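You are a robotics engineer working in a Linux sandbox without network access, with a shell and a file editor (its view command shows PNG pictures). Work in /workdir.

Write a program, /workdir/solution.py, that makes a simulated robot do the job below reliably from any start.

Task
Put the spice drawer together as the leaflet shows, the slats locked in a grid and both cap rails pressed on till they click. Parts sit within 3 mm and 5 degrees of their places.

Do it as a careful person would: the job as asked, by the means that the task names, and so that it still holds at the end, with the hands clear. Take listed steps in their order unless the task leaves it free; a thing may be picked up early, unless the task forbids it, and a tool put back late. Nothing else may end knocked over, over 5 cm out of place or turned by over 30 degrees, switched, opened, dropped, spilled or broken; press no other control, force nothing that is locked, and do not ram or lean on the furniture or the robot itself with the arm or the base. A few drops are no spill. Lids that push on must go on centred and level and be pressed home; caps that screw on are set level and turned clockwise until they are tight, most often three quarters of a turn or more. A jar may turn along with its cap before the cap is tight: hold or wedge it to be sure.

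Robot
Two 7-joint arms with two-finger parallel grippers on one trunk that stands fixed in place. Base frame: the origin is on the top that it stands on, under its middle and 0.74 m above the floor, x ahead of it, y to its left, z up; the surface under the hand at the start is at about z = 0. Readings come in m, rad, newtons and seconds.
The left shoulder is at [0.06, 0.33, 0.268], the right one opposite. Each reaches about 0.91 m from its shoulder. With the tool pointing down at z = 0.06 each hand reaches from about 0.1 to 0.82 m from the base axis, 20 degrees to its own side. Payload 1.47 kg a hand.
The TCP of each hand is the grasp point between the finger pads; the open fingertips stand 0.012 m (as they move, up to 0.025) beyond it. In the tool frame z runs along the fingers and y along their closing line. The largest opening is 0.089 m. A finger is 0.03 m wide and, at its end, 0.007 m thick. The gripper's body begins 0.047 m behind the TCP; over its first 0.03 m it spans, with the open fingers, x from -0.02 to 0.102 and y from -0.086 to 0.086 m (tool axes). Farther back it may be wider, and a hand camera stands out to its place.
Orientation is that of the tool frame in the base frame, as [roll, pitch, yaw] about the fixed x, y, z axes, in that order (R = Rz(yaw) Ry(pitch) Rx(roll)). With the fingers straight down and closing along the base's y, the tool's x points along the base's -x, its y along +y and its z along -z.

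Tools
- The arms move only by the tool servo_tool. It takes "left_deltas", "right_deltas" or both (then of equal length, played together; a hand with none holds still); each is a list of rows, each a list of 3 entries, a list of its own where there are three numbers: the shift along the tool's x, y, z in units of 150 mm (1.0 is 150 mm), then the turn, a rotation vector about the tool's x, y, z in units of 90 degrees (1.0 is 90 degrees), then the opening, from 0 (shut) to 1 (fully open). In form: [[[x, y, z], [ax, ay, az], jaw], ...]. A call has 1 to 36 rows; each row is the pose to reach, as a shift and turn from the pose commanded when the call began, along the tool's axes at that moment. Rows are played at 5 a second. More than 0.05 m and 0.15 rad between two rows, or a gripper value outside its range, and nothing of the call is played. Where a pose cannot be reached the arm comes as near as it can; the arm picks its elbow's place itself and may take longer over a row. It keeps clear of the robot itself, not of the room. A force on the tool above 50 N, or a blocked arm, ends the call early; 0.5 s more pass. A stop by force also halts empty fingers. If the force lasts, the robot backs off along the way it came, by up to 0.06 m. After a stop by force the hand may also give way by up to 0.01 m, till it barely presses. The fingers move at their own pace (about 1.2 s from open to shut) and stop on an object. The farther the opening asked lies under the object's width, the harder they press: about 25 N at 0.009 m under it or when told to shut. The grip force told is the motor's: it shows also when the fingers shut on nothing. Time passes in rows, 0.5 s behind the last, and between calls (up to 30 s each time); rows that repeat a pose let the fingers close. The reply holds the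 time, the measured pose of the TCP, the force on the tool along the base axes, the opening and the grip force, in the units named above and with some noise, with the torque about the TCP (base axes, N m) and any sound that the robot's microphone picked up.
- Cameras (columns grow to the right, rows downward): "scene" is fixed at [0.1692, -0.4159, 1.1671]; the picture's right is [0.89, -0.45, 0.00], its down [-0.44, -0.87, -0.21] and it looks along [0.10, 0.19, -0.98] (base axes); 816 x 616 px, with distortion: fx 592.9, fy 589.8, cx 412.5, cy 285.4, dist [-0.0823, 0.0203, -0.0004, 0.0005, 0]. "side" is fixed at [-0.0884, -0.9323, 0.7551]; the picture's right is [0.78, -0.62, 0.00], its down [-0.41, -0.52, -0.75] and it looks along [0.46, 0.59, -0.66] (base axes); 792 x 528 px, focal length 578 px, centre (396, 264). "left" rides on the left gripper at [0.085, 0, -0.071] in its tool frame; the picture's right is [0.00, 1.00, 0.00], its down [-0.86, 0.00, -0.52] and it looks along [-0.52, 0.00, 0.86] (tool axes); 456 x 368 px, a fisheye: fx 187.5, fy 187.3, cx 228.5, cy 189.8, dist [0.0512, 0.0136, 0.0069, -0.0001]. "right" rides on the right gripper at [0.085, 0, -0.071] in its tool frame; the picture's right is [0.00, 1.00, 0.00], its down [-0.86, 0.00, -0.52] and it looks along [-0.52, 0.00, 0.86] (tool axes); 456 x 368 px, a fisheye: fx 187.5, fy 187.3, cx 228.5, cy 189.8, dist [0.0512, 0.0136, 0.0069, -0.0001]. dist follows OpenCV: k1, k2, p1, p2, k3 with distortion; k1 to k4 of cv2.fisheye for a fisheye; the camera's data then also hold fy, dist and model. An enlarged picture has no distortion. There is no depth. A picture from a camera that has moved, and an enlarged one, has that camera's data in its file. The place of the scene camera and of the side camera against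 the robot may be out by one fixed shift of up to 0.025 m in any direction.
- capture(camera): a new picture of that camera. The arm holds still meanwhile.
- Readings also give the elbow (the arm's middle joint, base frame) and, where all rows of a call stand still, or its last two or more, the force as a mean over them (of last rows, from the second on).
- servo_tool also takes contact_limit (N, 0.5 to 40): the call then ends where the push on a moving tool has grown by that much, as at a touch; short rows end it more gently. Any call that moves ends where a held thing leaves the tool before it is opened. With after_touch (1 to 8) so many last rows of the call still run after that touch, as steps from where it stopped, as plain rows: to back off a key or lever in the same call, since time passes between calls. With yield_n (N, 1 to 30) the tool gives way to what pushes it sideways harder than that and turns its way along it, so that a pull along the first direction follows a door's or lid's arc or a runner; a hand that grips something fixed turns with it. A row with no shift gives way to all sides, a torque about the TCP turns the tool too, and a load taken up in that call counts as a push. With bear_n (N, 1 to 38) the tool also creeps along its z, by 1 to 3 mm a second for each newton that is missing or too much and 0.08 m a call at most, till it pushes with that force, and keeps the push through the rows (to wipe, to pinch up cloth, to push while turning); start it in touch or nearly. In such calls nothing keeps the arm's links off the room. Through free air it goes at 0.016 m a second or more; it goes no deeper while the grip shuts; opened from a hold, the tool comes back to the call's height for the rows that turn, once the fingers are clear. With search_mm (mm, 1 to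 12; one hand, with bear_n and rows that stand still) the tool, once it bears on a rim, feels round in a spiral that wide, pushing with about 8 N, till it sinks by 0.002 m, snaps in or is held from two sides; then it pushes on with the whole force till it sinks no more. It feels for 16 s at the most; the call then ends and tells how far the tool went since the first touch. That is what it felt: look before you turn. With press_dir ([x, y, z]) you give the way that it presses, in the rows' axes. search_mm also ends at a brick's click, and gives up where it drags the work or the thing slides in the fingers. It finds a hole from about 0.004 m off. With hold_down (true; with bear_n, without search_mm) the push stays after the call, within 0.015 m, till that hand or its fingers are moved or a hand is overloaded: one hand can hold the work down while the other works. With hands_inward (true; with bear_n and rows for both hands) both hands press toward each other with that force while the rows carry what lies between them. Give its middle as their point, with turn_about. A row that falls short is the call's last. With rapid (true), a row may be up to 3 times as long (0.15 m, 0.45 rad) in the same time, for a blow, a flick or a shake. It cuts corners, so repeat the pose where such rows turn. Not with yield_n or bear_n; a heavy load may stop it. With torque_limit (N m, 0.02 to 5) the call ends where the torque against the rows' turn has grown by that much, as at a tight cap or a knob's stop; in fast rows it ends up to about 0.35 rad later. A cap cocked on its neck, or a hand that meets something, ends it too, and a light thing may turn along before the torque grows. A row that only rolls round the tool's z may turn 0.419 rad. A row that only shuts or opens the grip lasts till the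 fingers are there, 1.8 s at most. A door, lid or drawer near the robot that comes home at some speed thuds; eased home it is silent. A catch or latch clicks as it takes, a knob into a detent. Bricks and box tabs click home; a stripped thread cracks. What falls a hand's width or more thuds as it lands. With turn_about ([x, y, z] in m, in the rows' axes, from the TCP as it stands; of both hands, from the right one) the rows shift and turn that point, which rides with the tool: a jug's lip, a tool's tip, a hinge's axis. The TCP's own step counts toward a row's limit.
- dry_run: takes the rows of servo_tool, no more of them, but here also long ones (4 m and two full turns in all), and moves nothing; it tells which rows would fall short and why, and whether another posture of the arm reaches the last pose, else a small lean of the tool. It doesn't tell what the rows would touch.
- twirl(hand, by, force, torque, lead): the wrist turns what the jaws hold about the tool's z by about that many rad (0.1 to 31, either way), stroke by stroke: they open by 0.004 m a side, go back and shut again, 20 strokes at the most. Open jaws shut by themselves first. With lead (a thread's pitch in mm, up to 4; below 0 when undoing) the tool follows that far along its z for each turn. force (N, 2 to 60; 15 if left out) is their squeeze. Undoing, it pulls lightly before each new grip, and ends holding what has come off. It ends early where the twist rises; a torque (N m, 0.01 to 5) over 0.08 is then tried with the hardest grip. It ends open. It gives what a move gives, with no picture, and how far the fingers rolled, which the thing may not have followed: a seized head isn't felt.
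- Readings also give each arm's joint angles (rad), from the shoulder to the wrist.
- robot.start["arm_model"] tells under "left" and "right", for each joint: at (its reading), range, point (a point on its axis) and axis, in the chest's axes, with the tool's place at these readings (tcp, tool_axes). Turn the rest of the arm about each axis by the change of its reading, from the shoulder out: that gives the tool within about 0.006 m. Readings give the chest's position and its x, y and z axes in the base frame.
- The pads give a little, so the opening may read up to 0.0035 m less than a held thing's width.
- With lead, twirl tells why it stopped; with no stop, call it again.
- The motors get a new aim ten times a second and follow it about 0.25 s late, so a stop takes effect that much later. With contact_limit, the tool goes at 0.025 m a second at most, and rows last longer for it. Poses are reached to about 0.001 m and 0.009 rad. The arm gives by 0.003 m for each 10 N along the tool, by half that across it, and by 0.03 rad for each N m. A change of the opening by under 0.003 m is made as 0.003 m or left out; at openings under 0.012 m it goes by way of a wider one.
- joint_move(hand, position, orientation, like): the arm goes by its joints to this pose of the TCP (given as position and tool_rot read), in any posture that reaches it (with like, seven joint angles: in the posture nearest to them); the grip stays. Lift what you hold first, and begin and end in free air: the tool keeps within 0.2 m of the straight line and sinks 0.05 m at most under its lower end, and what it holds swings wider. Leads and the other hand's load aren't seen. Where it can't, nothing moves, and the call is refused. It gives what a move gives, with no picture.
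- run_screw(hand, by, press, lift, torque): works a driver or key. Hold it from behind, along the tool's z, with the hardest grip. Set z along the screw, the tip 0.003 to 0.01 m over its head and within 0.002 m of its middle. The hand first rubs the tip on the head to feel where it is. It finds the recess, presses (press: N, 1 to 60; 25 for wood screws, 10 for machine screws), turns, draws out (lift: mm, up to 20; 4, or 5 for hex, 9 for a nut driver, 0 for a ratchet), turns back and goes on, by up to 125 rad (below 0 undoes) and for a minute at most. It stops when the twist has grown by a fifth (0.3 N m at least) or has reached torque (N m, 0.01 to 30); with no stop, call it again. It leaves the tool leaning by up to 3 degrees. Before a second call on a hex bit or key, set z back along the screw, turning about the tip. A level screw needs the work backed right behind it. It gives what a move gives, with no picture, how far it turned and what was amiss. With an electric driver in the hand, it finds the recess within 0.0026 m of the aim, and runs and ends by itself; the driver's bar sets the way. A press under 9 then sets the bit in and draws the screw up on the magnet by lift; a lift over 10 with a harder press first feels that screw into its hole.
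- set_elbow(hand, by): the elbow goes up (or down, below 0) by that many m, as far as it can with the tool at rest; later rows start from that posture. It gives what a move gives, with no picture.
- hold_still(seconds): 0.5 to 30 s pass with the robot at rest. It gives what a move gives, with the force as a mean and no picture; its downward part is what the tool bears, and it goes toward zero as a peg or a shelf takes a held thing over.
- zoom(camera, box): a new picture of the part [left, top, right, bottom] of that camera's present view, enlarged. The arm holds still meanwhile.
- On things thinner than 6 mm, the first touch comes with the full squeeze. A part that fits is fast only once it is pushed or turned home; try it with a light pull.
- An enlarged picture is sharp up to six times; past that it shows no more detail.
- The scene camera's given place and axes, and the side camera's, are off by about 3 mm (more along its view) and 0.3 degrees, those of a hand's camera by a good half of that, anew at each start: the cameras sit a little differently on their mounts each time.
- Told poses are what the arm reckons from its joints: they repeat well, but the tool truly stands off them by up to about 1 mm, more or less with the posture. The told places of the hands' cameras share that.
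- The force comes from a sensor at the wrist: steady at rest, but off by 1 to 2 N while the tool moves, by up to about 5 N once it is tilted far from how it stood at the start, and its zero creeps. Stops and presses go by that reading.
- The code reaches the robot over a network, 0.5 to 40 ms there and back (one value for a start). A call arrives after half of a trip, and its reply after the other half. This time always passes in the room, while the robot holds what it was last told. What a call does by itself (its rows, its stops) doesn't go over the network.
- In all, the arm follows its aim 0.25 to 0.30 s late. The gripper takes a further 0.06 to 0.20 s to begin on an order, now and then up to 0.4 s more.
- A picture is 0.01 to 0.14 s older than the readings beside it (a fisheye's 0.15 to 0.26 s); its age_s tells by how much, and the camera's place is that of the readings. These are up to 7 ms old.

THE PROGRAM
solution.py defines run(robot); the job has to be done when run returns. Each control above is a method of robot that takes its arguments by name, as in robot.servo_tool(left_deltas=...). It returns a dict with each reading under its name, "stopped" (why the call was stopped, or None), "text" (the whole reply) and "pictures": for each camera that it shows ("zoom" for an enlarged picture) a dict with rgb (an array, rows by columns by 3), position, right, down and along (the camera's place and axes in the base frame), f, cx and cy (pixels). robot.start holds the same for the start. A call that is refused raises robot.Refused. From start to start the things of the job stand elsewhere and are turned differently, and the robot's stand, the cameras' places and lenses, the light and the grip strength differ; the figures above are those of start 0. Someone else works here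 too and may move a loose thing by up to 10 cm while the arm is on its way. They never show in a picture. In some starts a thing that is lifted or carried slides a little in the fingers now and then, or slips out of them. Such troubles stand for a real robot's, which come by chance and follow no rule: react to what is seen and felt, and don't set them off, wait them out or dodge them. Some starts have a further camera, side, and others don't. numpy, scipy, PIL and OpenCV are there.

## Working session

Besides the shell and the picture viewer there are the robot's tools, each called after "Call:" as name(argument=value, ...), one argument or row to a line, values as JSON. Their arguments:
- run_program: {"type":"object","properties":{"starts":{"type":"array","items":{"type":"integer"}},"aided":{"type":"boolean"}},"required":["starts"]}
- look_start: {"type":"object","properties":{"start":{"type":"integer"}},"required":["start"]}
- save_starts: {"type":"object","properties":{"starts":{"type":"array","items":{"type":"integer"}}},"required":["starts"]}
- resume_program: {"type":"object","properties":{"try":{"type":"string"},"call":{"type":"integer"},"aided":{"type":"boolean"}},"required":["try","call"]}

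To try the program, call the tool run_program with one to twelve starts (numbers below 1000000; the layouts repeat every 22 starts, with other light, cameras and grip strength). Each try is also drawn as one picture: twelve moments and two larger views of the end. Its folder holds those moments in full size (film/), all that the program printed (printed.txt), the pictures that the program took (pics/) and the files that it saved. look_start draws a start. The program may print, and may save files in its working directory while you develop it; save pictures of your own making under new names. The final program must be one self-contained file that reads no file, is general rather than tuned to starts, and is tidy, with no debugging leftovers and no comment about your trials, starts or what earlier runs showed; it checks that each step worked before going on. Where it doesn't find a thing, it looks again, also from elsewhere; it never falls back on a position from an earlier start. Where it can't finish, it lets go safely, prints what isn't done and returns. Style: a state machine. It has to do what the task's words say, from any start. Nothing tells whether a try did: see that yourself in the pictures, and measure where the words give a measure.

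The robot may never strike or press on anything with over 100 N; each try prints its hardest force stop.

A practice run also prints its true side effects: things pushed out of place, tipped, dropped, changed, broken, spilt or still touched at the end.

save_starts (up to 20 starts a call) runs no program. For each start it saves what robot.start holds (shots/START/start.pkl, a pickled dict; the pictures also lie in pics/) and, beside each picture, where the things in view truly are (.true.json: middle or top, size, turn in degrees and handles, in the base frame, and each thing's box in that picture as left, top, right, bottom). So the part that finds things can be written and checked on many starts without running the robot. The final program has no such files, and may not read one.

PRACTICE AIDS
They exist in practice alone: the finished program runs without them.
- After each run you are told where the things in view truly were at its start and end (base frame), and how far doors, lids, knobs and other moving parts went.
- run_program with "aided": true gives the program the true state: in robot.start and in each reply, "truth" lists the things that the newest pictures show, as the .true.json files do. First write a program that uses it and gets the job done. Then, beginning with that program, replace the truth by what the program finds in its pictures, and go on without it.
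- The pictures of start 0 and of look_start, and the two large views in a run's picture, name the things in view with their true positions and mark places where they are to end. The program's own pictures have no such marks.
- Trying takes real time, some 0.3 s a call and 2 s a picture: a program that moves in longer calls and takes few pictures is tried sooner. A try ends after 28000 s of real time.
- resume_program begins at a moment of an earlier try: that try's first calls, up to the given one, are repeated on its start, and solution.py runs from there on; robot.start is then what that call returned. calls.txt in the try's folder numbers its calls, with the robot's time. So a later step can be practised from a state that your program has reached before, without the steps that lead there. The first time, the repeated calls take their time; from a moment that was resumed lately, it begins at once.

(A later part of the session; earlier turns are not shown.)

```bash
cd /workdir && sed -n 1,380p src/g_job.py
```

```text
# ---------------------------------------------------------------- the job

class Step(NamedTuple):
    """A step of the leaflet. seat is the part's place in the frame's axes, x away from the robot;
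    entrance is how high over that place the part first meets what takes it."""
    name: str
    shape: Shape
    seat: np.ndarray
    entrance: float


def step_of(name, shape, place, yaw, meets):
    return Step(name, shape, pose_of(np.array(place) * MM, (0, 0, yaw)), (meets - place[2]) * MM)


STEPS = ([step_of("the back panel", BACK, (PANEL_AT, 0, FLOOR_TOP), PI / 2, WALL_TOP),
          step_of("the front", FRONT, (-PANEL_AT, 0, FLOOR_TOP), -PI / 2, WALL_TOP)]
         + [step_of(f"the {side} short slat", SHORT, (0, y, FLOOR_TOP), 0, PANEL_TOP)
            for side, y in zip(("right", "middle", "left"), SHORT_AT)]
         + [step_of(f"the {side} long slat", LONG, (x, 0, FLOOR_TOP), PI / 2, WALL_TOP)
            for side, x in zip(("far", "near"), LONG_AT)]
         + [step_of(f"the {side} cap rail", RAIL, (0, y, RAIL_FOOT), 0, WALL_TOP)
            for side, y in (("right", -WALL_AT), ("left", WALL_AT))])
KIT = [LEAFLET, FRONT, BACK, LONG, LONG, RAIL, RAIL, SHORT, SHORT, SHORT, BATTEN, BATTEN]

TOURS = {"left": (0.43, -0.125), "right": (-0.68, -0.125)}
WORKSPACE = np.array([(0.14, -0.72), (0.66, 0.38)])
HOVER = 0.03
STAND_OFF = 0.06
OFF_MIDDLE = 0.051
NUDGES = ((0, 0), (0.8, 0), (0, 1.3), (0, -1.3), (1.5, 0), (-0.9, 0), (0.8, 2), (0.8, -2))
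VISITS = 12
SEATED = np.array([0.004, 0.003])
MEETING = np.array([0.34, 0.0, 0.27])
HANDS_APART = 0.012


class State(Enum):
    SURVEY = auto()
    CALIBRATE = auto()
    IDENTIFY = auto()
    CHOOSE = auto()
    LOCATE = auto()
    SEARCH = auto()
    DISLODGE = auto()
    PICK = auto()
    RESTAGE = auto()
    HAND_OVER = auto()
    ALIGN = auto()
    INSERT = auto()
    PRESS = auto()
    VERIFY = auto()
    RECOVER = auto()
    INSPECT = auto()
    FINISH = auto()


def core_corners(thing):
    return apply(thing.pose, list(itertools.product(*thing.shape.core.T)))


def ends_of(shape):
    """The two ends of a part's foot, in its axes."""
    return np.array([(x, 0, 0) for x in shape.core[:, 0]])


def flips_of(shape):
    """The turns that leave a part as it was."""
    return [np.eye(4)] + [pose_of(turn=(0, 0, PI))] * (not shape.sided)


class Bench:
    """What is known of the things on the table, and the moves and looks among them."""

    def __init__(self, robot):
        self.arms = [Arm(robot, name) for name in ("left", "right")]
        self.frame, self.fixtures, self.parts, self.fitted = None, [], [], {}

    def things(self, *left_out):
        return [thing for thing in [self.frame] + self.fixtures + self.parts
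                if thing and thing not in left_out]

    def room(self, left_out, *limbs):
        """The solid that hands and their loads keep off: the things, the table, the arms' feet."""
        return solid_of([*self.things(left_out), *limbs, *[arm.foot for arm in self.arms], TABLE])

    def partner(self, arm):
        return self.arms[arm is self.arms[0]]

    def nearest_arms(self, position):
        return sorted(self.arms, key=lambda arm: np.linalg.norm(position[:2] - arm.shoulder))

    def move(self, arm, goal):
        """Up, across at the least height that is clear, and down to the goal; the way across
        bows outwards where it would pass near the other arm."""
        partner, height = self.partner(arm), max(arm.aim[2, 3], goal[2, 3])
        start = raised(arm.aim, height - arm.aim[2, 3])
        across = [start] + arm.sweep(start, raised(goal, height - goal[2, 3]))
        bowed = [pose_of((min(0.07, 0.005 * len(across)) * np.sin(share), 0, 0)) @ pose
                 for share, pose in zip(np.linspace(0, PI, len(across)), across)]
        across = max(across, bowed, key=lambda path: arm.gaps(path, solid_of([partner.upper_arm])).mean())
        room, best = self.room(arm.held, partner.hand), None
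        for rise in np.arange(0, 0.25, 0.02):
            path = [raised(pose, rise) for pose in across]
            gap = arm.gaps(map(arm.drawn_in, path), room).min()
            if best is None or gap > best[0] + MM:
                best = gap, line(arm.aim, path[0], 0.02) + path + path[-1:] + line(path[-1], goal, 0.025)
            if gap == CLEARANCE:
                break
        arm.go(best[1])

    def park(self, arm):
        if distance(arm.aim, arm.home) > 0.01:
            self.move(arm, arm.home)
            arm.straighten()

    def views_from(self, arm, poses, points):
        self.park(self.partner(arm))
        views = []
        for pose in poses:
            try:
                self.move(arm, arm.kept_in_reach(pose))
            except Blocked:
                if np.linalg.norm(arm.load[:3]) > 10 or "force" in arm.stopped:
                    raise
            views.append(arm.look(points))
        return views

    def ring(self, arm, middle, height, radius, count=4):
        """Views of the surroundings of a point from all sides."""
        wrists = np.linspace(0.25, 1.75, count)[::1 if arm.split(arm.aim)[0] < PI else -1] * PI
        poses = [hand_pose((*middle[:2], height + 0.03 * (k % 2)), arm.bearing(middle) + wrist)
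                 for k, wrist in enumerate(wrists)]
        points = [(middle[0] + radius * np.cos(turn), middle[1] + radius * np.sin(turn), 0.05)
                  for turn in np.arange(8) * PI / 4]
        return self.views_from(arm, poses, points)

    def tour(self, height=0.33):
        """Views of the whole table: each hand goes over its half in a zigzag."""
        views = []
        for arm in sorted(self.arms, key=lambda arm: distance(arm.aim, arm.home)):
            self.park(arm)
        for arm in self.arms:
            for k, y in enumerate(np.linspace(*TOURS[arm.name], 7)):
                pose = hand_pose((0.27 + 0.18 * (k % 2), y, height), arm.side * PI / 2)
                points = [(x, y + side * arm.side, 0.03) for x in (0.12, 0.58) for side in (-0.24, 0.2)]
                views += self.views_from(arm, [pose], points)
        return views

    def place_frame(self, pose):
        """Sets the frame on the table, facing the robot; the fitted parts go with it."""
        self.frame.pose = pose_of((*pose[:2, 3], 0), (0, 0, heading(pose) + PI * (pose[0, 0] < 0)))
        for part, place in self.fitted.items():
            part.pose = self.frame.pose @ place

    def refit_frame(self, views):
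        """Measures the frame anew; tells whether the views show it near its last place."""
        for spread in (spread_of((1.5, 1.5, 0.02), (1e-4, 1e-4, 0.006)),
                       spread_of((8, 8, 0.02), (1e-4, 1e-4, 0.04))):
            fit = Fit(self.frame, views, self.things(self.frame), spread)
            if fit.support > 0.45:
                self.place_frame(fit.pose)
                return True
        return False

    def add(self, things):
        """Takes in things that were found; a part that stands just over the table is in a rack."""
        for thing in things:
            (self.fixtures if thing.shape is BATTEN else self.parts).append(thing)
            if thing.shape in RACKS and thing.pose[2, 2] > 0.99 and abs(thing.pose[2, 3] - 0.005) < 0.0025:
                self.fixtures.append(Thing(RACKS[thing.shape], thing.pose))

    def look_for(self, shape, views, before, hints):
        """Finds a part that has got away, and the loose parts whose place it has taken."""
        doubted = []
        for part in self.parts:
            if part not in self.fitted:
                fit = Fit(part, views, self.things(part), spread_of(2, (0.04, 0.01, 0.01)))
                if fit.seen > 200 and not fit.good:
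                    doubted.append(part)
        found = Finder(views, self.things(*doubted), before).find([shape], hints=hints)
        self.parts += found
        for part in doubted:
            if solid_of([part]).gap(solid_of(found)) < -0.004:
                self.parts.remove(part)
                self.parts += Finder(views, self.things(), part.pose).find([part.shape], sure=True)
        return found

    def missing(self):
        shapes = list(KIT)
        for thing in self.things():
            if thing.shape in shapes:
                shapes.remove(thing.shape)
        return shapes


class Job(Bench):
    """The state machine: each state is a method that returns the next state."""

    def __init__(self, robot):
        super().__init__(robot)
        self.steps, self.views, self.visits = list(STEPS), [], Counter()
        self.arm = self.part = self.grasp = self.flip = None
        self.source, self.spoilt, self.caught, self.misses, self.away = [], [], 0, 0, 1

    def run(self):
        state = State.SURVEY
        while state is not State.FINISH:
            self.visits[state] += 1
            if self.visits[state] > VISITS:
                break
            try:
                state = getattr(self, state.name.lower())()
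            except Dropped:
                state = State.SEARCH
            except Blocked:
                state = State.RECOVER
        self.finish()

    @property
    def step(self):
        return self.steps[0]

    @property
    def clicked(self):
        """Whether more clicks have been heard than the rails fitted so far account for."""
        return sum(arm.clicks for arm in self.arms) > sum(part.shape is RAIL for part in self.fitted)

    def target(self, flip):
        """Where the step's part belongs; a short slat follows the panels' play in their grooves."""
        seat = self.step.seat
        if self.step.shape is SHORT:
            back, front = (place[1, 3] for place in list(self.fitted.values())[:2])
            seat = (pose_of((0, (back + front) / 2, 0)) @ seat
                    @ pose_of(turn=(0, 0, (back - front) / (2 * PANEL_AT * MM))))
        return self.frame.pose @ seat @ flip

    # ---- finding the kit

    def survey(self):
        self.views = self.tour(0.33 + 0.03 * (self.visits[State.SURVEY] - 1))
        if self.frame:
            return State.IDENTIFY
        for self.frame in Finder(self.views, []).find([FRAME]):
            return State.CALIBRATE
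        return State.SURVEY if self.visits[State.SURVEY] < 3 else State.FINISH

    def calibrate(self):
        views = [view for arm in self.arms[::-1] for view in self.ring(arm, self.frame.middle, 0.22, 0.18)]
        calibrate(self.frame, views, self.things(self.frame))
        self.place_frame(self.frame.pose)
        return State.IDENTIFY

    def identify(self):
        finder = Finder(self.views, self.things(), np.eye(4) if self.visits[State.SURVEY] > 2 else None)
        for sure in (True, False):
            self.add(finder.find([shape for shape in self.missing() if shape is not BATTEN], sure))
        self.add(Finder(self.views, self.things()).find([BATTEN] * self.missing().count(BATTEN)))
        complete = all(shape in (LEAFLET, BATTEN) for shape in self.missing())
        return State.CHOOSE if complete or self.visits[State.SURVEY] > 2 else State.SURVEY

    # ---- taking a part

    def choose(self):
        if not self.steps:
            return State.INSPECT
        self.visits.clear()
        self.spoilt, self.caught = [], 0
        self.part = None
        return self.take_next()

    def spares(self):
        """The other loose parts that would do for this step, the nearest to its seat first."""
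        return sorted((part for part in self.parts
                       if part.shape is self.step.shape and part is not self.part and part not in self.fitted),
                      key=lambda part: distance(part.pose, self.frame.pose @ self.step.seat))

    def take_next(self):
        self.part = next(iter(self.spares()), None)
        self.source = [self.part.pose] if self.part else []
        return State.LOCATE if self.part else State.SEARCH

    def seat_flip(self, arm, grasp):
        """The way round in which this grasp can bring the part to its seat, if there is one."""
        if grasp.quarter or abs(grasp.along) > OFF_MIDDLE:
            return None
        room, wrist = self.room(self.part), arm.split(self.part.pose @ grasp.pose)[0]
        flips = [flip for flip in flips_of(self.part.shape) if arm.may_reach(self.target(flip) @ grasp.pose)
                 and grasp.clears(self.target(flip), room)]
        return min(flips, key=lambda flip: abs(arm.split(self.target(flip) @ grasp.pose)[0] - wrist),
                   default=None)

    def options(self, pose):
        """The arms and grasps that may take the part at a pose, the best first."""
        shape, room, options = self.part.shape, self.room(self.part), []
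        for quarter in range(4):
            steep = (pose @ pose_of(turn=(quarter * PI / 2, 0, 0)))[2, 2]
            for grasp in grasps_of(shape, quarter) if steep > 0.5 else ():
                detour = 2 if quarter else 4 * (abs(grasp.along) > OFF_MIDDLE)
                cost = grasp.cost + 6 * (1 - steep) + detour + 0.3 * ((pose @ grasp.pose)[0, 0] < 0)
                wrist = apply(pose @ grasp.pose, (0, 0, -WRIST_OFFSET[1]))
                options += [(cost + 3 * rank, arm, grasp) for rank, arm in enumerate(self.nearest_arms(wrist))]
        for margin, (_, arm, grasp) in itertools.product((0.3, 0.13), sorted(options, key=lambda o: o[0])):
            tool = pose @ grasp.pose
            if (arm.may_reach(tool, margin) and grasp.clears(pose, room)
                    and all(distance(tool, old) > 0.015 for old in self.spoilt)):
                yield arm, grasp

    def plan(self):
        """Chooses the arm and the grasp for the part as it lies; tells whether there are any."""
        for arm, grasp in itertools.islice(self.options(self.part.pose), 40):
            tool, flip = self.part.pose @ grasp.pose, self.seat_flip(arm, grasp)
            seat = [] if flip is None else [raised(self.target(flip) @ grasp.pose, height)
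                                            for height in (self.step.entrance + HOVER, 0)]
            self.park(self.partner(arm))
            if arm.can_reach([backed(tool, STAND_OFF), tool] + seat):
                self.arm, self.grasp, self.flip = arm, grasp, flip
                return True
        return False

    def pushes(self):
        """The ways to push the part lengthwise: whether it can then be gripped, the arm, the shut
        fingers' first pose beside one of the part's ends, and their shift."""
        part, room, whole = self.part, self.room(self.part), self.room(None)
        snug, hand = min(Solid(part.placed).gap(room), 0) - 2 * MM, hand_boxes(0)
        for length, side in itertools.product((0.035, 0.05, 0.065, 0.08), (-1, 1)):
            way = -side * unit(part.pose[:3, 0] * (1, 1, 0))
            shifts = [pose_of(share * length * way) for share in (0.3, 0.6, 1)]
            if any(Solid((shift @ part.pose, part.shape.boxes)).gap(room) < snug for shift in shifts):
                continue
            gripped = any(self.options(shifts[-1] @ part.pose))
            for lean, share, aside, yaw in itertools.product((0, 0.25, 0.45), (0.5, 0.2, 0.8), (0, 0.011, -0.011),
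                                                             (PI / 2, -PI / 2)):
                spot = apply(part.pose, part.shape.core.mean(axis=0) * (0, 1, 2 * share)
                             + (side * part.shape.high[0], 0, 0))
                spot[2] = max(spot[2] - 0.008, 0.0045 + 0.007 * lean)
                tips = (pose_of(spot, (0, 0, np.arctan2(way[1], way[0])))
                        @ pose_of((-0.02 - 0.02 * lean, aside, 0), (0, lean, 0)) @ hand_pose((0, 0, tip_reach(0)), yaw))
                shift = pose_of((length + 0.012) * way)
                if (Solid((tips, hand), (raised(tips, 0.03), hand)).gap(whole) > 1.5 * MM
                        and Solid((shifts[1] @ tips, hand), (shift @ tips, hand)).gap(room) > 1.5 * MM):
                    yield from ((gripped, arm, tips, shift) for arm in self.nearest_arms(spot) if arm.may_reach(tips))

    def dislodge(self):
        """Gets at a part that cannot be gripped: by a push, else by taking its like first."""
        pushes = sorted(self.pushes(), key=lambda push: not push[0])
        if self.spares() and not any(push[0] for push in pushes) and self.visits[State.DISLODGE] % 3:
            return self.take_next()
        for _, arm, tips, shift in pushes[:30]:
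            self.park(self.partner(arm))
            if arm.can_reach([raised(tips, 0.04), tips, shift @ tips]):
                arm.grip(0)
                self.move(arm, raised(tips, 0.04))
                if not arm.feel(tips, 4):
                    arm.feel(shift @ tips, 9)
                arm.glide(blend(arm.aim, tips, 0.2))
                arm.glide(raised(arm.aim, 0.08), 0.012)
                return State.SEARCH
        self.spoilt = []
        return State.SEARCH if self.visits[State.DISLODGE] < 4 else State.FINISH

    def locate(self):
        if not self.plan():
            return State.DISLODGE if self.visits[State.SEARCH] else State.SEARCH
        arm, part, expected = self.arm, self.part, self.part.pose
        arm.opening = self.grasp.opening
        self.move(arm, backed(part.pose @ self.grasp.pose, STAND_OFF))
        fit = Fit(part, [arm.look(core_corners(part))], self.things(part),
                  self.spread_as_it_lies(part))
        if not fit.good:
            return State.SEARCH
        part.pose = fit.pose
        moved = np.linalg.norm(apply(expected, ends_of(part.shape)) - apply(part.pose, ends_of(part.shape)), axis=1)
        return State.PICK if moved.max() < 0.004 else State.LOCATE

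    def spread_as_it_lies(self, part):
        """The doubt in a resting part's pose: it is mostly level, along the table."""
        upright = np.abs(part.pose[2, :3])
```

```bash
cd /workdir && sed -n 381,700p src/g_job.py; cat tail_dev.py tail_drop.py
```

```text
        roll = 0.03 * (abs(cant(part.pose)) > 0.02)
        return spread_of(2.5 - 1.8 * upright, 0.003 + 0.012 * upright + (roll, 0, 0))

    def search(self):
        lost, shape, self.misses = self.part, self.step.shape, self.misses + 1
        if lost in self.parts:
            self.parts.remove(lost)
        for arm in self.arms:
            arm.let_go(min(arm.width + 0.014, FULL_OPENING))
            arm.glide(raised(arm.aim, max(0, 0.24 - arm.aim[2, 3])))
            arm.opening = FULL_OPENING
        if lost and self.misses % 3:
            views = self.ring(self.nearest_arms(lost.middle)[0], lost.middle, 0.22 + 0.03 * (self.misses % 3), 0.22, 7)
        else:
            views = self.tour()
        self.refit_frame(views)
        seat = self.target(np.eye(4))
        for self.part in self.look_for(shape, views, lost.pose if lost else seat, [seat] + self.source):
            self.misses = 0
            return State.VERIFY if self.misfit(self.part, self.step).max() < 0.008 else State.LOCATE
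        return State.SEARCH if self.misses < 6 else State.FINISH

    def close_on(self, arm, grasp):
        """Goes in from the stand-off and shuts the fingers; tells whether they hold the part."""
        part, goal = self.part, self.part.pose @ grasp.pose
        arm.glide(backed(goal, 0.032), 0.015)
        if arm.feel(goal, 5):
            if distance(arm.pose, goal) > 0.003:
                return False
            arm.glide(backed(arm.aim, 1.2 * MM))
        rest = arm.load
        arm.grip(0)
        if abs(arm.width - grasp.width) > 0.003:
            arm.grip(grasp.opening)
            return False
        off = step_between(goal, arm.pose) * (1, 0, 1, 0, 1, 0)
        arm.take(part, inverse(grasp.pose @ pose_of(off[:3], off[3:])))
        arm.glide(arm.eased(arm.load - rest))
        return True

    def pick(self):
        arm, grasp = self.arm, self.grasp
        if not self.close_on(arm, grasp):
            self.spoilt += [self.part.pose @ grasp.pose] * (self.visits[State.PICK] > 1)
            arm.glide(backed(arm.aim, STAND_OFF), 0.015)
            return State.SEARCH
        rest = arm.load
        arm.glide(raised(arm.aim, 0.03), 0.008)
        self.note(0, arm.load - rest)
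        return self.after_grasp()

    def after_grasp(self):
        if self.grasp.quarter:
            return State.HAND_OVER
        return State.RESTAGE if self.flip is None else State.ALIGN

    def free_place(self):
        """The tool's nearest pose over a place on the table with room for its load and itself."""
        arm, shape, best = self.arm, self.part.shape, (0, self.arm.aim)
        others = solid_of(self.things(self.part) + [each.foot for each in self.arms])
        depth, yaw = apply(HAND_DOWN @ arm.hold, shape.corners)[:, 2].min(), arm.split(arm.aim)[1]
        spots = np.array(list(itertools.product(*[np.arange(*ends, 0.015) for ends in WORKSPACE.T],
                                                np.arange(-2, 3) * PI / 4)))
        for x, y, turn in sorted(spots, key=lambda spot: np.linalg.norm(spot * (1, 1, 0.1) - (*arm.aim[:2, 3], 0))):
            tool = hand_pose((x, y, -depth), yaw + turn)
            ends = apply(tool @ arm.hold, ends_of(shape))[:, :2]
            if (best[0] < CLEARANCE and (ends == np.clip(ends, *WORKSPACE)).all() and arm.may_reach(tool, 0.5)
                    and distance(raised(tool, 0.15), arm.kept_in_reach(raised(tool, 0.15))) < MM):
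                best = max(best, (arm.gaps([tool], others)[0], raised(tool, 0.025)), key=lambda b: b[0])
        return best[1]

    def put_down(self):
        arm = self.arm
        arm.feel(raised(arm.aim, -0.3), 4)
        arm.let_go(min(self.grasp.width + 0.012, FULL_OPENING))
        arm.glide(raised(arm.aim, STAND_OFF), 0.015)

    def restage(self):
        self.move(self.arm, self.free_place())
        self.put_down()
        return State.LOCATE

    def meetings(self):
        """The ways to pass the held part on, a right angle nearer to its top: each is the pose of
        the hand that gives, the other hand's grasp and the way round to the seat."""
        giver, taker, ways = self.arm, self.partner(self.arm), {}
        grasps = [grasp for quarter in ((0,) if self.grasp.quarter % 2 else (1, 3))
                  for grasp in grasps_of(self.part.shape, quarter)]
        for grasp, yaw in itertools.product(sorted(grasps, key=lambda grasp: grasp.cost), (PI, 0)):
            offered = pose_of(turn=(-giver.side * PI / 4, 0, 0)) @ hand_pose((0, 0, 0), yaw)
            taken, kind = offered @ giver.hold @ grasp.pose, (grasp.quarter, grasp.pose[0, 0] > 0)
            hands = [Solid((pose, hand_boxes(width)), (pose, finger_boxes(width + 0.024)))
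                     for pose, width in ((offered, giver.width), (taken, grasp.width))]
            if kind not in ways and taken[2, 2] < -0.5 and hands[0].gap(hands[1]) > HANDS_APART:
                flip = self.seat_flip(taker, grasp)
                if grasp.quarter or flip is not None:
                    ways[kind] = pose_of(-taken[:3, 3] / 2) @ offered, grasp, flip
        for turn, (offered, grasp, flip) in itertools.product((0, 0.5, -0.5, 1, -1), ways.values()):
            offered = pose_of(MEETING, (0, 0, turn)) @ offered
            if giver.may_reach(offered) and taker.may_reach(offered @ giver.hold @ grasp.pose):
                yield offered, grasp, flip

    def hand_over(self):
        giver, taker, part = self.arm, self.partner(self.arm), self.part
        self.park(taker)
        for offered, grasp, flip in self.meetings():
            if giver.can_reach([offered]):
                self.move(giver, offered)
                tool = part.pose @ grasp.pose
                if taker.can_reach([backed(tool, STAND_OFF), tool]):
                    break
        else:
            return State.RESTAGE
        taker.opening = grasp.opening
        self.move(taker, backed(tool, STAND_OFF))
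        fit = Fit(part, [taker.look(core_corners(part))], [giver.hand], spread_of(3, 0.02))
        if fit.good:
            giver.take(part, inverse(giver.pose) @ fit.pose)
        if not self.close_on(taker, grasp):
            taker.glide(backed(taker.aim, STAND_OFF), 0.015)
            return State.HAND_OVER
        self.arm, self.grasp, self.flip = taker, grasp, flip
        giver.let_go(min(giver.width + 0.024, FULL_OPENING))
        giver.glide(backed(giver.aim, STAND_OFF), 0.012)
        self.park(giver)
        self.move(taker, hand_pose(taker.aim[:3, 3], taker.split(taker.aim)[1]))
        taker.straighten()
        return self.after_grasp()

    # ---- fitting it

    def hover(self, inwards=0.0):
        """The tool's pose that holds the part over its seat, or drawn in by a share from there."""
        target = self.target(self.flip)
        shift = inwards * (self.frame.pose - target)[:2, 3]
        return pose_of((*shift, self.step.entrance + HOVER)) @ target @ inverse(self.arm.hold)

    def measure_hold(self, view):
        """Finds how the part sits in the fingers: as it was taken, else tipped, else slid along."""
        arm, part = self.arm, self.part
        doubts = (((0.7 + self.caught, 0.7, 4), 0.015), ((1.5, 1.5, 8), 0.08), ((10, 1, 3), 0.015))
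        for stage, (shift, tip) in enumerate(doubts):
            fit = Fit(part, [view], self.things(part), spread_of(shift, (0.004, tip, 0.004)),
                      pivot=inverse(arm.hold)[:3, 3])
            if fit.support > 0.55 and (fit.good or stage < 2):
                arm.take(part, inverse(arm.pose) @ fit.pose)
                if fit.good or stage == self.caught == 0:
                    return

    def align(self):
        arm, part, hover = self.arm, self.part, self.hover(0.2)
        self.move(arm, hover)
        edge = apply(arm.pose, [(x, 0, 0) for x in (0.02, 0.12)])
        views = [arm.look(edge), arm.look(core_corners(self.frame))]
        if not self.refit_frame(views):
            views = self.ring(arm, self.frame.middle, 0.3, 0.24)
            for frame in Finder(views, self.things(self.frame, *self.fitted)).find([FRAME]):
                self.place_frame(frame.pose)
            return State.ALIGN
        self.measure_hold(views[0])
        near = distance(hover, self.hover(0.2)) < 0.01 and angle_between(hover, self.hover()) < 0.04
        return State.INSERT if near or self.visits[State.ALIGN] % 3 == 0 else State.ALIGN

    def note(self, *anything):
        pass

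    def lower(self):
        """Lowers the part towards its seat, steering it through the air and then giving way to
        the grooves. Tells how high over the seat it came to rest, and the load that stopped it."""
        arm, part, entrance = self.arm, self.part, self.step.entrance
        along, across = NUDGES[self.caught % len(NUDGES)]
        goal = self.target(self.flip) @ pose_of((self.away * along * MM, across * MM, 0)) @ inverse(arm.hold)
        ends, stalls = apply(arm.hold, ends_of(part.shape)), 0
        arm.glide(raised(goal, entrance + HOVER), 0.01)
        rest, load, height = arm.load, np.zeros(6), entrance + HOVER
        while height > -0.008 and stalls < 3:
            aside = np.linalg.norm(load[:2]) > 2.5
            drop = 0.002 if aside else 0.007 if height > entrance - 0.012 else 0.01
            aim = arm.steered(goal, ends) if height > entrance + 0.002 else arm.eased(load)
            met = arm.feel(raised(aim, -drop), 8 + 3 * stalls)
            load, height = arm.load - rest, arm.pose[2, 3] - goal[2, 3]
            self.note(height, load, met, (apply(arm.pose, ends) - apply(goal, ends))[:, :2].ravel() * 1000)
            borne = met or load[2] > 3 or abs(load[3:] @ part.pose[:3, 1]) > 0.25
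            if borne and not 0.005 < height < entrance - 0.0045:
                break
            stalls += met or load[2] > 8
        return height, load

    def insert(self):
        arm, part = self.arm, self.part
        height, load = self.lower()
        if height > min(0.012, self.step.entrance - 0.0045):
            tipping = load[3:] @ part.pose[:3, 1]
            self.caught += 1
            self.away = np.sign(tipping) if abs(tipping) > 0.1 else self.away
            return State.ALIGN
        arm.glide(raised(arm.eased(load), GIVE * max(0, load[2])))
        arm.let_go(self.grasp.width + 0.014)
        arm.glide(backed(arm.aim, 0.04), 0.012)
        part.pose = self.target(self.flip)
        return State.PRESS if part.shape is RAIL else State.VERIFY

    def press(self):
        arm, part = self.arm, self.part
        top, force = part.shape.core.mean(axis=0), 34 if part.shape is RAIL else 12
        top[2] = part.shape.core[1, 2] + tip_reach(0)
        yaw = arm.split(arm.aim)[1]
        arm.grip(0)
        for along in (0, 0.07, -0.07) if part.shape is RAIL else (0,):
            touch = hand_pose(apply(part.pose, top + (along, 0, 0)), yaw)
            self.move(arm, raised(touch, 0.025))
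            rest = arm.load
            arm.glide(raised(touch, 0.01))
            arm.feel(raised(arm.aim, -0.04), 5)
            for _ in range(10):
                if self.clicked or arm.load[2] - rest[2] > force:
                    break
                deeper = raised(arm.eased(arm.load - rest), -0.002)
                arm.play([deeper] * 3)
                self.note(arm.pose[2, 3] - touch[2, 3], arm.load - rest, arm.clicks)
            arm.glide(raised(arm.pose, 0.02), 0.01)
            if self.clicked:
                break
        return State.VERIFY

    def seat_of(self, part, step):
        """A step's seat, the way round that is nearest to the part."""
        return min((self.frame.pose @ step.seat @ flip for flip in flips_of(part.shape)),
                   key=lambda seat: angle_between(seat, part.pose))

    def misfit(self, part, step):
        """How far a part's ends are from their places: along the table, and too high."""
        ends = ends_of(part.shape) + (0, 0, 0.02)
        miss = apply(part.pose, ends) - apply(self.seat_of(part, step), ends)
        return np.array([np.linalg.norm(miss[:, :2], axis=1).max(), miss[:, 2].max()])

    def measure(self, part, step, views):
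        """Measures a part in or near its seat; tells whether the views show it."""
        others = self.things(part)
        free = Fit(part, views, others, spread_of((1.5, 1.2, 3), (0.01, 0.015, 0.006)))
        seated = Fit(Thing(part.shape, self.seat_of(part, step)), views, others,
                     spread_of((1, 0.8, 0.5), 0.003))
        fit = seated if seated.support > free.support - BENEFIT else free
        if fit.support > 0.5:
            part.pose = fit.pose
        return fit.support > 0.5

    def verify(self):
        arm, part = self.arm, self.part
        arm.opening = FULL_OPENING
        above = hand_pose((*part.middle[:2], 0.21), arm.split(arm.aim)[1])
        views = self.views_from(arm, [above @ pose_of((0, aside, 0)) for aside in (-0.07, 0.07)],
                                core_corners(part))
        if part.shape is not RAIL:
            self.refit_frame(views)
        if not self.measure(part, self.step, views) and not self.clicked:
            return State.SEARCH
        aside, high = self.misfit(part, self.step) > SEATED
        self.note(0, self.misfit(part, self.step) * 1000)
        if not self.clicked:
            if (high or part.shape is RAIL) and not aside and self.visits[State.PRESS] < 2:
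                return State.PRESS
            if aside or high or part.shape is RAIL:
                return State.LOCATE
        self.fitted[part] = inverse(self.frame.pose) @ part.pose
        self.steps.pop(0)
        arm.straighten()
        return State.CHOOSE

    def recover(self):
        for arm in self.arms:
            if distance(arm.aim, arm.home) > 0.01:
                arm.play(line(arm.aim, raised(arm.aim, np.clip(0.3 - arm.aim[2, 3], 0, 0.04)), 0.01))
                arm.straighten()
        if not self.steps:
            return State.FINISH
        if self.part is None:
            return State.SURVEY
        if not (self.arm and self.arm.held):
            return State.SEARCH
        return self.after_grasp() if self.visits[State.RECOVER] % 3 else State.RESTAGE

    def inspect(self):
        views = self.ring(self.arm, self.frame.middle, 0.24, 0.18)
        for step, part in zip(STEPS, self.fitted):
            if self.measure(part, step, views) and (self.misfit(part, step) > SEATED + MM).any():
                self.steps.append(step)
            self.note(0, self.misfit(part, step) * 1000)
        return State.FINISH

    def finish(self):
        for arm in self.arms:
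            with suppress(Blocked, Dropped):
                if arm.held:
                    with suppress(Blocked):
                        self.move(arm, self.free_place())
                    self.put_down()
        for arm in self.arms:
            with suppress(Blocked):
                self.park(arm)
        print("Not done: " + ", ".join(step.name for step in self.steps) if self.steps
              else "The drawer is assembled.")


def run(robot):
    Job(robot).run()


# ================= development hooks
import pickle, time
_LOG = open('log.txt', 'w'); _VIEWS = []; _T0 = time.process_time(); _CTX = {'state': '', 't': 0}
np.set_printoptions(precision=4, suppress=True, linewidth=170)
def _show(p): return '(%.1f %.1f %.1f | %.2f %.2f %.2f)' % (*(p[:3, 3] * 1000), *Rotation.from_matrix(p[:3, :3]).as_euler('xyz', degrees=True))
def _log(*a): print(*a, file=_LOG, flush=True)
def _pack(things): return [(t.shape.name, t.pose, t.shape.boxes) for t in things if t.shape]
_look = Arm.look
def _look2(self, *a, **k):
    v = _look(self, *a, **k); v.n = len(_VIEWS); j = _CTX['job']
    _VIEWS.append(dict(tag=_CTX['state'], arm=self.name, told=v.told, focal=v.focal, centre=v.centre, rgb=v.image.astype(np.uint8), gripper=v.gripper, mount=self.mount, things=_pack(j.things()), truth=_CTX.get('truth'), held=self.held and (self.held.shape.name, self.hold)))
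    if _CTX.get('truth') and j.part and _CTX['state'] not in ('survey', 'calibrate'):
        t = min(_CTX['truth'], key=lambda t: np.linalg.norm(t['centre'] - j.part.middle))
        _log('    truth', t['name'], t['centre'], t['yaw'], t['tilt'], t['foot_top_z'], 'believed', j.part.middle)
    return v
Arm.look = _look2
_read = Arm.read
def _read2(self, reply):
    _CTX['t'] = reply.get('time_s', 0); self.reply = reply
    x = [l for l in reply.get('text', '').splitlines() if not l.startswith(('left_', 'right_', 'chest', 'time', 'stops so far', 'head pan')) and 'joints allow a turn' not in l and 'as much as was asked' not in l and 'picture' not in l]
    if x and _CTX['state']: _log('    !', self.name, ' / '.join(x)[:300])
    _read(self, reply)
Arm.read = _read2
_play = Arm.play
def _play2(self, path, **o):
    r = _play(self, path, **o)
    if not r and not o: _log('    short', self.name, len(path), _show(self.pose), 'of', _show(path[-1]), 'q', self.reply.get(self.name + '_joint angles'), self.stopped[:150])
    return r
Arm.play = _play2
_can = Arm.can_reach
def _can2(self, poses):
    r = _can(self, poses)
    if not r: _log('    no reach', self.name, [_show(p) for p in poses])
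    return r
Arm.can_reach = _can2
_fit = Fit.__init__
def _fit2(self, thing, views, others, spread, *a, **k):
    _fit(self, thing, views, others, spread, *a, **k)
    if _CTX['state'] != 'calibrate':
        pv = pose_of(k.get('pivot', thing.shape.middle))
        _log('    fit', thing.shape.name, 'v%d-%d' % (views[0].n, views[-1].n), _show(self.pose), 'step', np.round(step_between(thing.pose @ pv, self.pose @ pv) * 1000, 1), 'sup %.2f end %.2f n %d ev %.0f' % (self.support, self.end_support, self.seen, self.evidence))
Fit.__init__ = _fit2
def _note(self, *a):
    if not isinstance(a[0], Fit): _log('     ', '%.1f' % (a[0] * 1000), *[np.round(x, 1 if len(x) == 4 else 2) if isinstance(x, np.ndarray) else x for x in a[1:]])
Job.note = _note
_STATES, _RESUME = [], None
def _state_of(j, state):
    T = j.things()
    if j.part is not None and j.part not in T: T = T + [j.part]
    return dict(state=state, things=_pack(T), fitted=[(T.index(p), x) for p, x in j.fitted.items()], done=9 - len(j.steps), part=j.part and T.index(j.part), source=j.source,
                arm=j.arm and j.arms.index(j.arm), grasp=j.grasp and tuple(j.grasp), flip=j.flip,
                arms=[dict(mount=a.mount, held=bool(a.held), hold=a.hold, clicks=a.clicks, opening=a.opening) for a in j.arms])
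def _resumed(j):
    S, j.survey = _RESUME, _survey.__get__(j)
    shapes = [FRAME, *KIT, *RACKS.values()]
    T = [Thing(next(s for s in shapes if s.name == n and (n != 'rack' or np.allclose(s.boxes, b))), p) for n, p, b in S['things']]
    j.frame, j.parts = T[0], [t for t in T[1:] if t.shape in (*RACKS, RAIL, LEAFLET)]
    j.fixtures = [t for t in T[1:] if t not in j.parts]
    j.fitted, j.steps, j.part = {T[i]: x for i, x in S['fitted']}, STEPS[S['done']:], S['part'] and T[S['part']]
    j.source, j.flip, j.grasp = S['source'], S['flip'], S['grasp'] and Grasp(*S['grasp'])
    j.arm = None if S['arm'] is None else j.arms[S['arm']]
    for a, s in zip(j.arms, S['arms']):
        a.mount, a.hold, a.clicks, a.opening, a.held = s['mount'], s['hold'], s['clicks'], s['opening'], j.part if s['held'] else None
    return State[S['state']]
def _wrap(name):
    f = getattr(Job, name)
    def g(self):
        _CTX['state'] = name; _CTX['job'] = self; _CTX.setdefault('seq', []).append(name)
        _STATES.append(_state_of(self, name.upper()))
        _log('%s [%s] call %d t=%.0f cpu=%.0f' % (name.upper(), self.steps[0].name if self.steps else '', _CTX['calls'], _CTX['t'], time.process_time() - _T0))
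        try: return f(self)
        except (Dropped, Blocked) as e:
            _log('    **', type(e).__name__, [_show(a.pose) for a in self.arms]); _CTX['seq'].append(type(e).__name__.upper()); raise
        finally:
            if name == 'calibrate': _log('    mounts', [_show(a.mount) for a in self.arms], _show(self.frame.pose))
            if name in ('pick', 'hand_over') and self.grasp: _log('    grasp', self.arm.name, 'q', self.grasp.quarter, 'along %.0f open %.0f w %.1f' % (self.grasp.along * 1000, self.grasp.opening * 1000, self.arm.width * 1000), _show(self.grasp.pose))
    setattr(Job, name, g)
for _s in State: _wrap(_s.name.lower())
_run, _survey = run, Job.survey
Job.survey = lambda j: _resumed(j) if _RESUME else _survey(j)
_choose = Job.choose
Job.choose = lambda j: State.FINISH if _RESUME and 9 - len(j.steps) >= _RESUME['done'] + _CTX.get('more', 1) else _choose(j)
class _Robot:
    def __init__(s, r): s._r = r
    def __getattr__(s, k):
        f = getattr(s._r, k)
        if k in ('start', 'Refused'): return f
        def g(**kw):
            _CTX['calls'] += 1
            try: r = f(**kw)
            except s._r.Refused as e:
                _log('    refused', k, str(e)[:200]); raise
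            if k == 'dry_run' and 'every row is in reach' not in r['text']: _log('    dry:', r['text'][:400].replace('\n', ' / '))
            if r.get('truth'): _CTX['truth'] = r['truth']
            return r
        return g
def run(robot):
    _CTX['calls'] = 0
    if _RESUME:
        robot.start['pictures'] = {n: robot.capture(camera=n)['pictures'][n] for n in ('left', 'right')}
        _CTX['calls'] = _RESUME['call'] + 2
    try: _run(_Robot(robot))
    finally:
        pickle.dump(_VIEWS, open('data.pkl', 'wb')); pickle.dump(_STATES, open('states.pkl', 'wb'))
        c = Counter(_CTX['seq']); base = dict(survey=1, calibrate=1, identify=1, choose=10, locate=9, pick=9, align=9, insert=9, verify=9, press=2, inspect=1, finish=1)
        print('extra', {k: v - base.get(k, 0) for k, v in c.items() if v != base.get(k, 0)}, 't=%.0f cpu=%.0f' % (_CTX['t'], time.process_time() - _T0))


# ================= forced drops (development only)
_move = Bench.move
_DROPPED = set()
def _move2(self, arm, goal):
    if not (_CTX['state'] == 'align' and arm.held and self.step.name not in _DROPPED and self.step.shape in DROP_SHAPES):
        return _move(self, arm, goal)
    _DROPPED.add(self.step.name)
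    rng = _CTX.setdefault('rng', np.random.default_rng(SEED + int(arm.robot.start['pictures']['left']['rgb'].sum())))
    def go(path):
        del arm.go
        cut = int(rng.integers(1, (len(path) if rng.random() < 0.5 else min(7, len(path))) + 1))
        arm.go(path[:cut]); _log('    FORCED DROP', cut, len(path), _show(arm.held.pose))
        arm.held, arm.opening = None, arm.width + 0.012
        arm.play(path[cut:cut + 3] + [path[min(cut + 2, len(path) - 1)]] * 4)
        raise Dropped
    arm.go = go
    _move(self, arm, goal)
Bench.move = _move2
```

```bash
cd /workdir && cat ph.py mkresume.py sm.py | head -90; cat dev.py | head -80; cat t23.py drop.py | head -120
```

```text
"""ph.py RUN FROM [TO]: states of a log with the believed pose of the part"""
from dev import *
import re
run=sys.argv[1]; a=int(sys.argv[2]); b=int(sys.argv[3]) if len(sys.argv)>3 else 10**9
L=open(f'runs/{run}/log.txt').read().splitlines(); S=pickle.load(open(f'runs/{run}/states.pkl','rb')); k=-1
for n,l in enumerate(L,1):
    if re.match('[A-Z]',l):
        k+=1; s=S[k]
        if a<=n<=b: print(n,l.split(' t=')[0],show(s['things'][s['part']][1]) if s['part'] else None)
    elif a<=n<=b and (re.search(r'\*\*|FORCED|grasp |heard|stopped|short (l|r)|refused',l)): print('   ',re.sub(r"\w+ joints allow a turn about the tool's z of: \[.*?\]( / )?",'',l.strip())[:170])
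"""mkresume.py RUN LINE : writes /tmp/resume.py, which starts the job in the state that begins at (or before) that line of the log"""
import sys, re, base64, pickle, os
run, lineno = 'runs/'+sys.argv[1], int(sys.argv[2])
L=open(run+'/log.txt').read().splitlines()
heads=[(n,l) for n,l in enumerate(L,1) if re.match('[A-Z]',l)]
k=max(i for i,(n,l) in enumerate(heads) if n<=lineno); print(heads[k][1])
if os.path.exists(run+'/states.pkl'): S=pickle.load(open(run+'/states.pkl','rb'))[k]
else:
    import numpy as np
    D=pickle.load(open(run+'/data.pkl','rb')); v=int(sys.argv[3]); done=int(sys.argv[4])
    T=D[v]['things']; P=[t for t in D[v-1]['things'] if not any(np.allclose(t[1],u[1],atol=0.003) and t[0]==u[0] for u in T)]
    T=T+P; F=T[0][1]
    S=dict(state=heads[k][1].split()[0],things=T,fitted=[(i,np.linalg.inv(F)@t[1]) for i,t in enumerate(T) if i and t[0] not in('rack','batten','leaflet') and np.linalg.norm(t[1][:2,3]-F[:2,3])<0.15],done=done,part=len(T)-1,source=[P[0][1]],arm=None,grasp=None,flip=None,
       arms=[dict(mount=[d for d in D if d['arm']==n][-1]['mount'],held=False,hold=None,clicks=0,opening=0.089) for n in('left','right')])
S['call']=int(heads[k][1].split('call ')[1].split()[0])
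open('/tmp/resume.py','w').write('\n_RESUME = pickle.loads(__import__("base64").b64decode(%r))\n'%base64.b64encode(pickle.dumps(S)))
"""sm.py RUN... : one line per step with its states and where the part was found"""
import sys,re,glob
for pat in sys.argv[1:]:
  for run in sorted(glob.glob('runs/'+pat+'*')):
    print('==',run); cur=None; out=[]
    L=open(run+'/log.txt').read().splitlines()
    for n,l in enumerate(L,1):
        m=re.match(r'([A-Z_]+) \[(.*?)\] call (\d+)',l)
        if m:
            if m[2]!=cur or not out: cur=m[2]; out.append('%d %s:'%(n,cur.replace('the ','')))
            if m[1] not in('CHOOSE',): out[-1]+=' '+m[1][:3].lower()
            if m[1]=='LOCATE' and L[n].startswith('    fit') and out[-1].endswith('sea loc'): out[-1]+='<'+' '.join('%.0f'%float(x) for x in re.findall(r'-?\d+\.\d+',L[n])[:6])+'>'
        elif 'FORCED' in l: out[-1]+=' DROP'
        elif '**' in l and not out[-1].endswith('DROP'): out[-1]+=' *'+l.split()[1]
        elif l.startswith('    !') and re.search('leant|force|thud|crack|pop',l): out[-1]+=' !'+','.join(re.findall('leant|force|thud|crack|pop',l))
    for o in out:
        if not re.search(r': (sur cal ide )?loc pic ali ins (pre )?ver$',o) and not o.endswith(': ins fin'): print('  ',o)
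"""dev harness: loads src/*.py into this module"""
import glob, pickle, sys, time, json, os
exec(compile(''.join(open(f).read() for f in sorted(glob.glob('/workdir/src/*.py'))), '/workdir/_all.py', 'exec'))
open('/workdir/_all.py','w').write(''.join(open(f).read() for f in sorted(glob.glob('/workdir/src/*.py'))))
from view import tile
np.set_printoptions(precision=4, suppress=True, linewidth=170)
class FakeArm:
    def __init__(s, name): s.name=name; s.mount=np.eye(4)
def mkview(d, arms):
    v=View.__new__(View); v.arm=arms[d['arm']]; v.told=d['told']; v.focal=d['focal']; v.centre=d['centre']; v.rgb=d['rgb']
    v.image=d['rgb'].astype(np.float32); v.size=np.array(v.image.shape[1::-1]); v.gripper=d['gripper']; v.tag=d.get('tag'); return v
def loadviews(path):
    arms={n:FakeArm(n) for n in ('left','right')}
    return [mkview(d,arms) for d in pickle.load(open(path,'rb'))], arms
def draw(v, things, others=(), s=2, gain=1.4, label='', crop=None):
    im=v.image[:,:,::-1]
    im=(255*(im/255.)**(1/gain)).astype(np.uint8)
    im=cv2.resize(im,None,fx=s,fy=s,interpolation=cv2.INTER_CUBIC)
    cols=[(0,255,0),(255,255,0),(0,0,255),(255,0,255),(0,255,255),(255,128,0)]
    for k,t in enumerate(things):
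        idx=v.visible(t,[o for o in list(things)+list(others) if o is not t])
        px=(v.project(apply(t.pose,t.shape.points[idx]))[0]+0.5)*s-0.5
        for p in px: cv2.circle(im,(int(p[0]*16),int(p[1]*16)),10,cols[k%6],-1,cv2.LINE_AA,4)
    cv2.putText(im,label,(2,14),0,0.5,(0,255,0),1)
    if crop is not None: im=im[crop[1]*s:crop[3]*s,crop[0]*s:crop[2]*s]
    return im
def upright(x,y,z,yaw): return pose_of((x,y,z),(0,0,np.radians(yaw)))
def true_things(start):
    T={}
    for f in glob.glob(f'/workdir/shots/{start%22}/pics/*.true.json'):
        j=json.load(open(f)); j=j if isinstance(j,list) else j.get('things')
        for t in j: T[(t['name'],tuple(t['centre']))]=t
    return list(T.values())
def thing_from_truth(t):
    n=t['name']; c=np.array(t['centre']); yaw=t['yaw']
    sh={'drawer frame':FRAME,'drawer back panel':BACK,'spice drawer front':FRONT,'short divider slat':SHORT,'long divider slat':LONG,'cap rail':RAIL}.get(n)
    if sh is None: return None
    return sh,c,yaw
def show(p): return '(%.1f %.1f %.1f | %.2f %.2f %.2f)'%(*(p[:3,3]*1000),*Rotation.from_matrix(p[:3,:3]).as_euler('xyz',degrees=True))
def scene_of(start):
    out=[]
    for t in true_things(start):
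        r=thing_from_truth(t)
        if r is None: continue
        sh,c,yaw=r
        if sh in (FRAME,RAIL): yaw+=90
        p=upright(*c,yaw)@pose_of(-sh.middle)
        out.append(Thing(sh,p))
    out+= [Thing(BATTEN,upright(0.33,0.229,0,0)),Thing(BATTEN,upright(0.33,-0.590,0,0))]
    out+=[Thing(RACKS[t.shape],t.pose) for t in out if t.shape in RACKS and t.pose[2,3]>0.003]
    return out
SHAPES={s.name:s for s in (FRAME,BACK,FRONT,SHORT,LONG,RAIL,BATTEN,LEAFLET)}
class Run:
    """views of a run with the things and mounts as they were believed"""
        s.d=pickle.load(open(path+'/data.pkl','rb')); s.arms={n:FakeArm(n) for n in ('left','right')}
        for d in s.d: s.arms[d['arm']].mount=d['mount']
    def view(s,k): v=mkview(s.d[k],s.arms); v.n=k; return v
    def things(s,k):
        out=[]
        for name,pose,boxes in s.d[k]['things']:
            sh=SHAPES.get(name) or next(r for r in RACKS.values() if np.allclose(r.boxes,boxes))
            out.append(Thing(sh,pose))
        return out
    def tags(s,tag): return [k for k,d in enumerate(s.d) if d['tag']==tag]
def put(ims, cols=2, path='v/a.png'):
    h=max(i.shape[0] for i in ims); w=max(i.shape[1] for i in ims); rows=-(-len(ims)//cols)
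    out=np.zeros((rows*h,cols*w,3),np.uint8)
    for k,i in enumerate(ims): out[k//cols*h:k//cols*h+i.shape[0],k%cols*w:k%cols*w+i.shape[1]]=i
    cv2.imwrite(path,out)
"""planner coverage with the spares already fitted"""
from t17 import *
def later(j):
    """fits the spares first, if the part is not in the frame"""
    if np.abs(apply(inverse(j.frame.pose),j.part.middle))[1]<0.144 and abs(j.part.middle[0]-0.315)<0.13: return False
    n=0
    for p in j.spares():
        if j.steps[0].shape is not j.part.shape: break
        p.pose=j.frame.pose@j.step.seat; j.fitted[p]=j.step.seat; j.steps=j.steps[1:]; n+=1
    return n>0
if __name__=='__main__':
    from collections import defaultdict
    C=defaultdict(Counter); stuck=[]
    for key,j in jobs(sys.argv[1]):
        kind='now' if any(j.options(j.part.pose)) else 'later' if later(j) and any(j.options(j.part.pose)) else 'push' if any(x[0] for x in j.pushes()) else 'NONE'
        C[j.part.shape.name+(' lift' if key[2]<4 else ' carry')][kind]+=1
        if kind in('push','NONE'): print(key,j.part.shape.name,show(j.part.pose),np.round(j.part.middle*1000),kind,flush=True)
    for k,c in C.items(): print(k,dict(c))
"""offline rigid-body drop sampler -> drops_N.pkl"""
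from dev import *
def pts(shape):
    return np.concatenate([shape.points[shape.convex], np.unique(shape.corners,axis=0)])
def contacts(P, mid, ax, half):
    # P (n,3) vs boxes
    d=np.einsum('bnj,bjk->bnk',P[None]-mid[:,None],ax); pen=half[:,None]-np.abs(d)
    b,n=np.nonzero(pen.min(axis=2)>0)
    if not len(b): return np.zeros((0,3)),np.zeros((0,3)),np.zeros(0)
    k=pen[b,n].argmin(axis=1); return P[n], ax[b,:,k]*np.sign(d[b,n,k])[:,None], pen[b,n,k]
def simple(shape):
    if shape is BACK: return np.array([shape.core])
    if shape is FRONT: return np.array([FACE,KNOB,box((-136,136),(-6,6),(0,70)),box((-110,110),(-18,-6),(0,64))])
    if shape is FRAME: return np.array([box((-135,135),(-165,165),(-20,2)),box((-120,120),(-144,144),(-20,8))]+[box((-120,120),(132*s,144*s),(0,90)) for s in (-1,1)])
    if shape.name=='rack': b=shape.boxes.copy(); b[:,0,2]=-0.02; return b
    if shape is LEAFLET: return np.array([box((-210,210),(-1,12),(0,297))])
    return np.array([shape.core])
def settle(shape,pose,world,v0,w0):
    bx=simple(shape); vol=np.prod(bx[:,1]-bx[:,0],axis=1); m=vol/vol.sum(); c=(m[:,None]*bx.mean(1)).sum(0)
    I=sum(mi*(np.diag(((b[1]-b[0])**2).sum()-(b[1]-b[0])**2)/12+((b.mean(0)-c)**2).sum()*np.eye(3)-np.outer(b.mean(0)-c,b.mean(0)-c)) for mi,b in zip(m,bx)); Ii=np.linalg.inv(I)
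    A=pts(Shape('s',list(bx),bx[0],spacing=5))-c; W=Solid(*[(t.pose,simple(t.shape)) for t in world],TABLE.placed)
    B=np.concatenate([apply(t.pose,pts(Shape('s',list(simple(t.shape)),bx[0],spacing=5))) for t in world]); B=B[B[:,2]>0.001]
    R=pose[:3,:3].copy(); x=apply(pose,c); v=np.array(v0,float); w=np.array(w0,float); dt=0.0005; still=0
    for it in range(4000):
        if it%10==0:
            T=np.eye(4); T[:3,:3]=R; T[:3,3]=x-R@c
            d=np.einsum('bnj,bjk->bnk',(A@R.T+x)[None]-W.middles[:,None],W.axes); dd=(np.abs(d)-W.halves[:,None]).max(axis=2)<0.012
            nb=dd.any(axis=1); An=A[dd.any(axis=0)]; L=apply(inverse(T),B); Bn=B[((L>shape.low-0.012)&(L<shape.high+0.012)).all(axis=1)]
        p1,n1,d1=contacts(An@R.T+x,W.middles[nb],W.axes[nb],W.halves[nb])
        p2,n2,d2=contacts(Bn,(bx.mean(1)-c)@R.T+x,np.broadcast_to(R,(len(bx),3,3)),(bx[:,1]-bx[:,0])/2)
        p=np.concatenate([p1,p2]); n=np.concatenate([n1,-n2]); d=np.concatenate([d1,d2]); F=np.array([0,0,-9.81]); M=np.zeros(3)
        if len(d):
            r=p-x; u=v+np.cross(w,r); un=(u*n).sum(1); ut=u-un[:,None]*n
            fn=np.maximum(2.5e5*d-450*un,0)/len(d); sp=np.linalg.norm(ut,axis=1)+1e-9
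            f=fn[:,None]*n-ut*np.minimum(0.6*fn/sp,500/len(d))[:,None]; F=F+f.sum(0); M=np.cross(r,f).sum(0)
        v+=F*dt; w+=R@Ii@R.T@M*dt; x+=v*dt; R=cv2.Rodrigues(w*dt)[0]@R
        still=still+1 if np.linalg.norm(v)<0.02 and np.linalg.norm(w)<0.4 else 0
        if still>300: break
    T=np.eye(4); T[:3,:3]=R; T[:3,3]=x-R@c; return T
def stages(run):
    r=Run('runs/'+run); out=[]; seen=set()
    for k in r.tags('align'):
        if r.d[k-1]['tag']!='locate': continue
        T=r.things(k-1); U=r.things(k); i=int(np.argmax([distance(a.pose,b.pose) for a,b in zip(T,U)]))
        if i not in seen: seen.add(i); out.append((T,T[i],U[i].pose))
    return out
if __name__=='__main__':
    seed=int(sys.argv[1]); rng=np.random.default_rng(seed); out=[]
    for run in sys.argv[2:]:
        for done,(T,part,hov) in enumerate(stages(run)):
            world=[t for t in T if t is not part]
            for k in range(8):
                top=hov[2,3]+0.01
                if k<4: p=raised(part.pose,rng.uniform(0.03,top-part.pose[2,3])); v=(0,0,0.05)
                else:
                    p=blend(raised(part.pose,top-part.pose[2,3]),raised(hov,0.01),rng.uniform(0,1)); v=0.1*unit(hov[:3,3]-p[:3,3])*(1,1,0)
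                p=p@pose_of(rng.normal(size=3)*0.001,rng.normal(size=3)*(0.04,0.03,0.01))
                q=settle(part.shape,p,world,v,p[:3,:3]@(rng.normal(size=3)*(0.7,0.5,0.05)))
                out.append((run,done,k,q)); print(run,done,k,part.shape.name,show(q),flush=True)
    pickle.dump(out,open(f'drops_{seed}.pkl','wb'))
```

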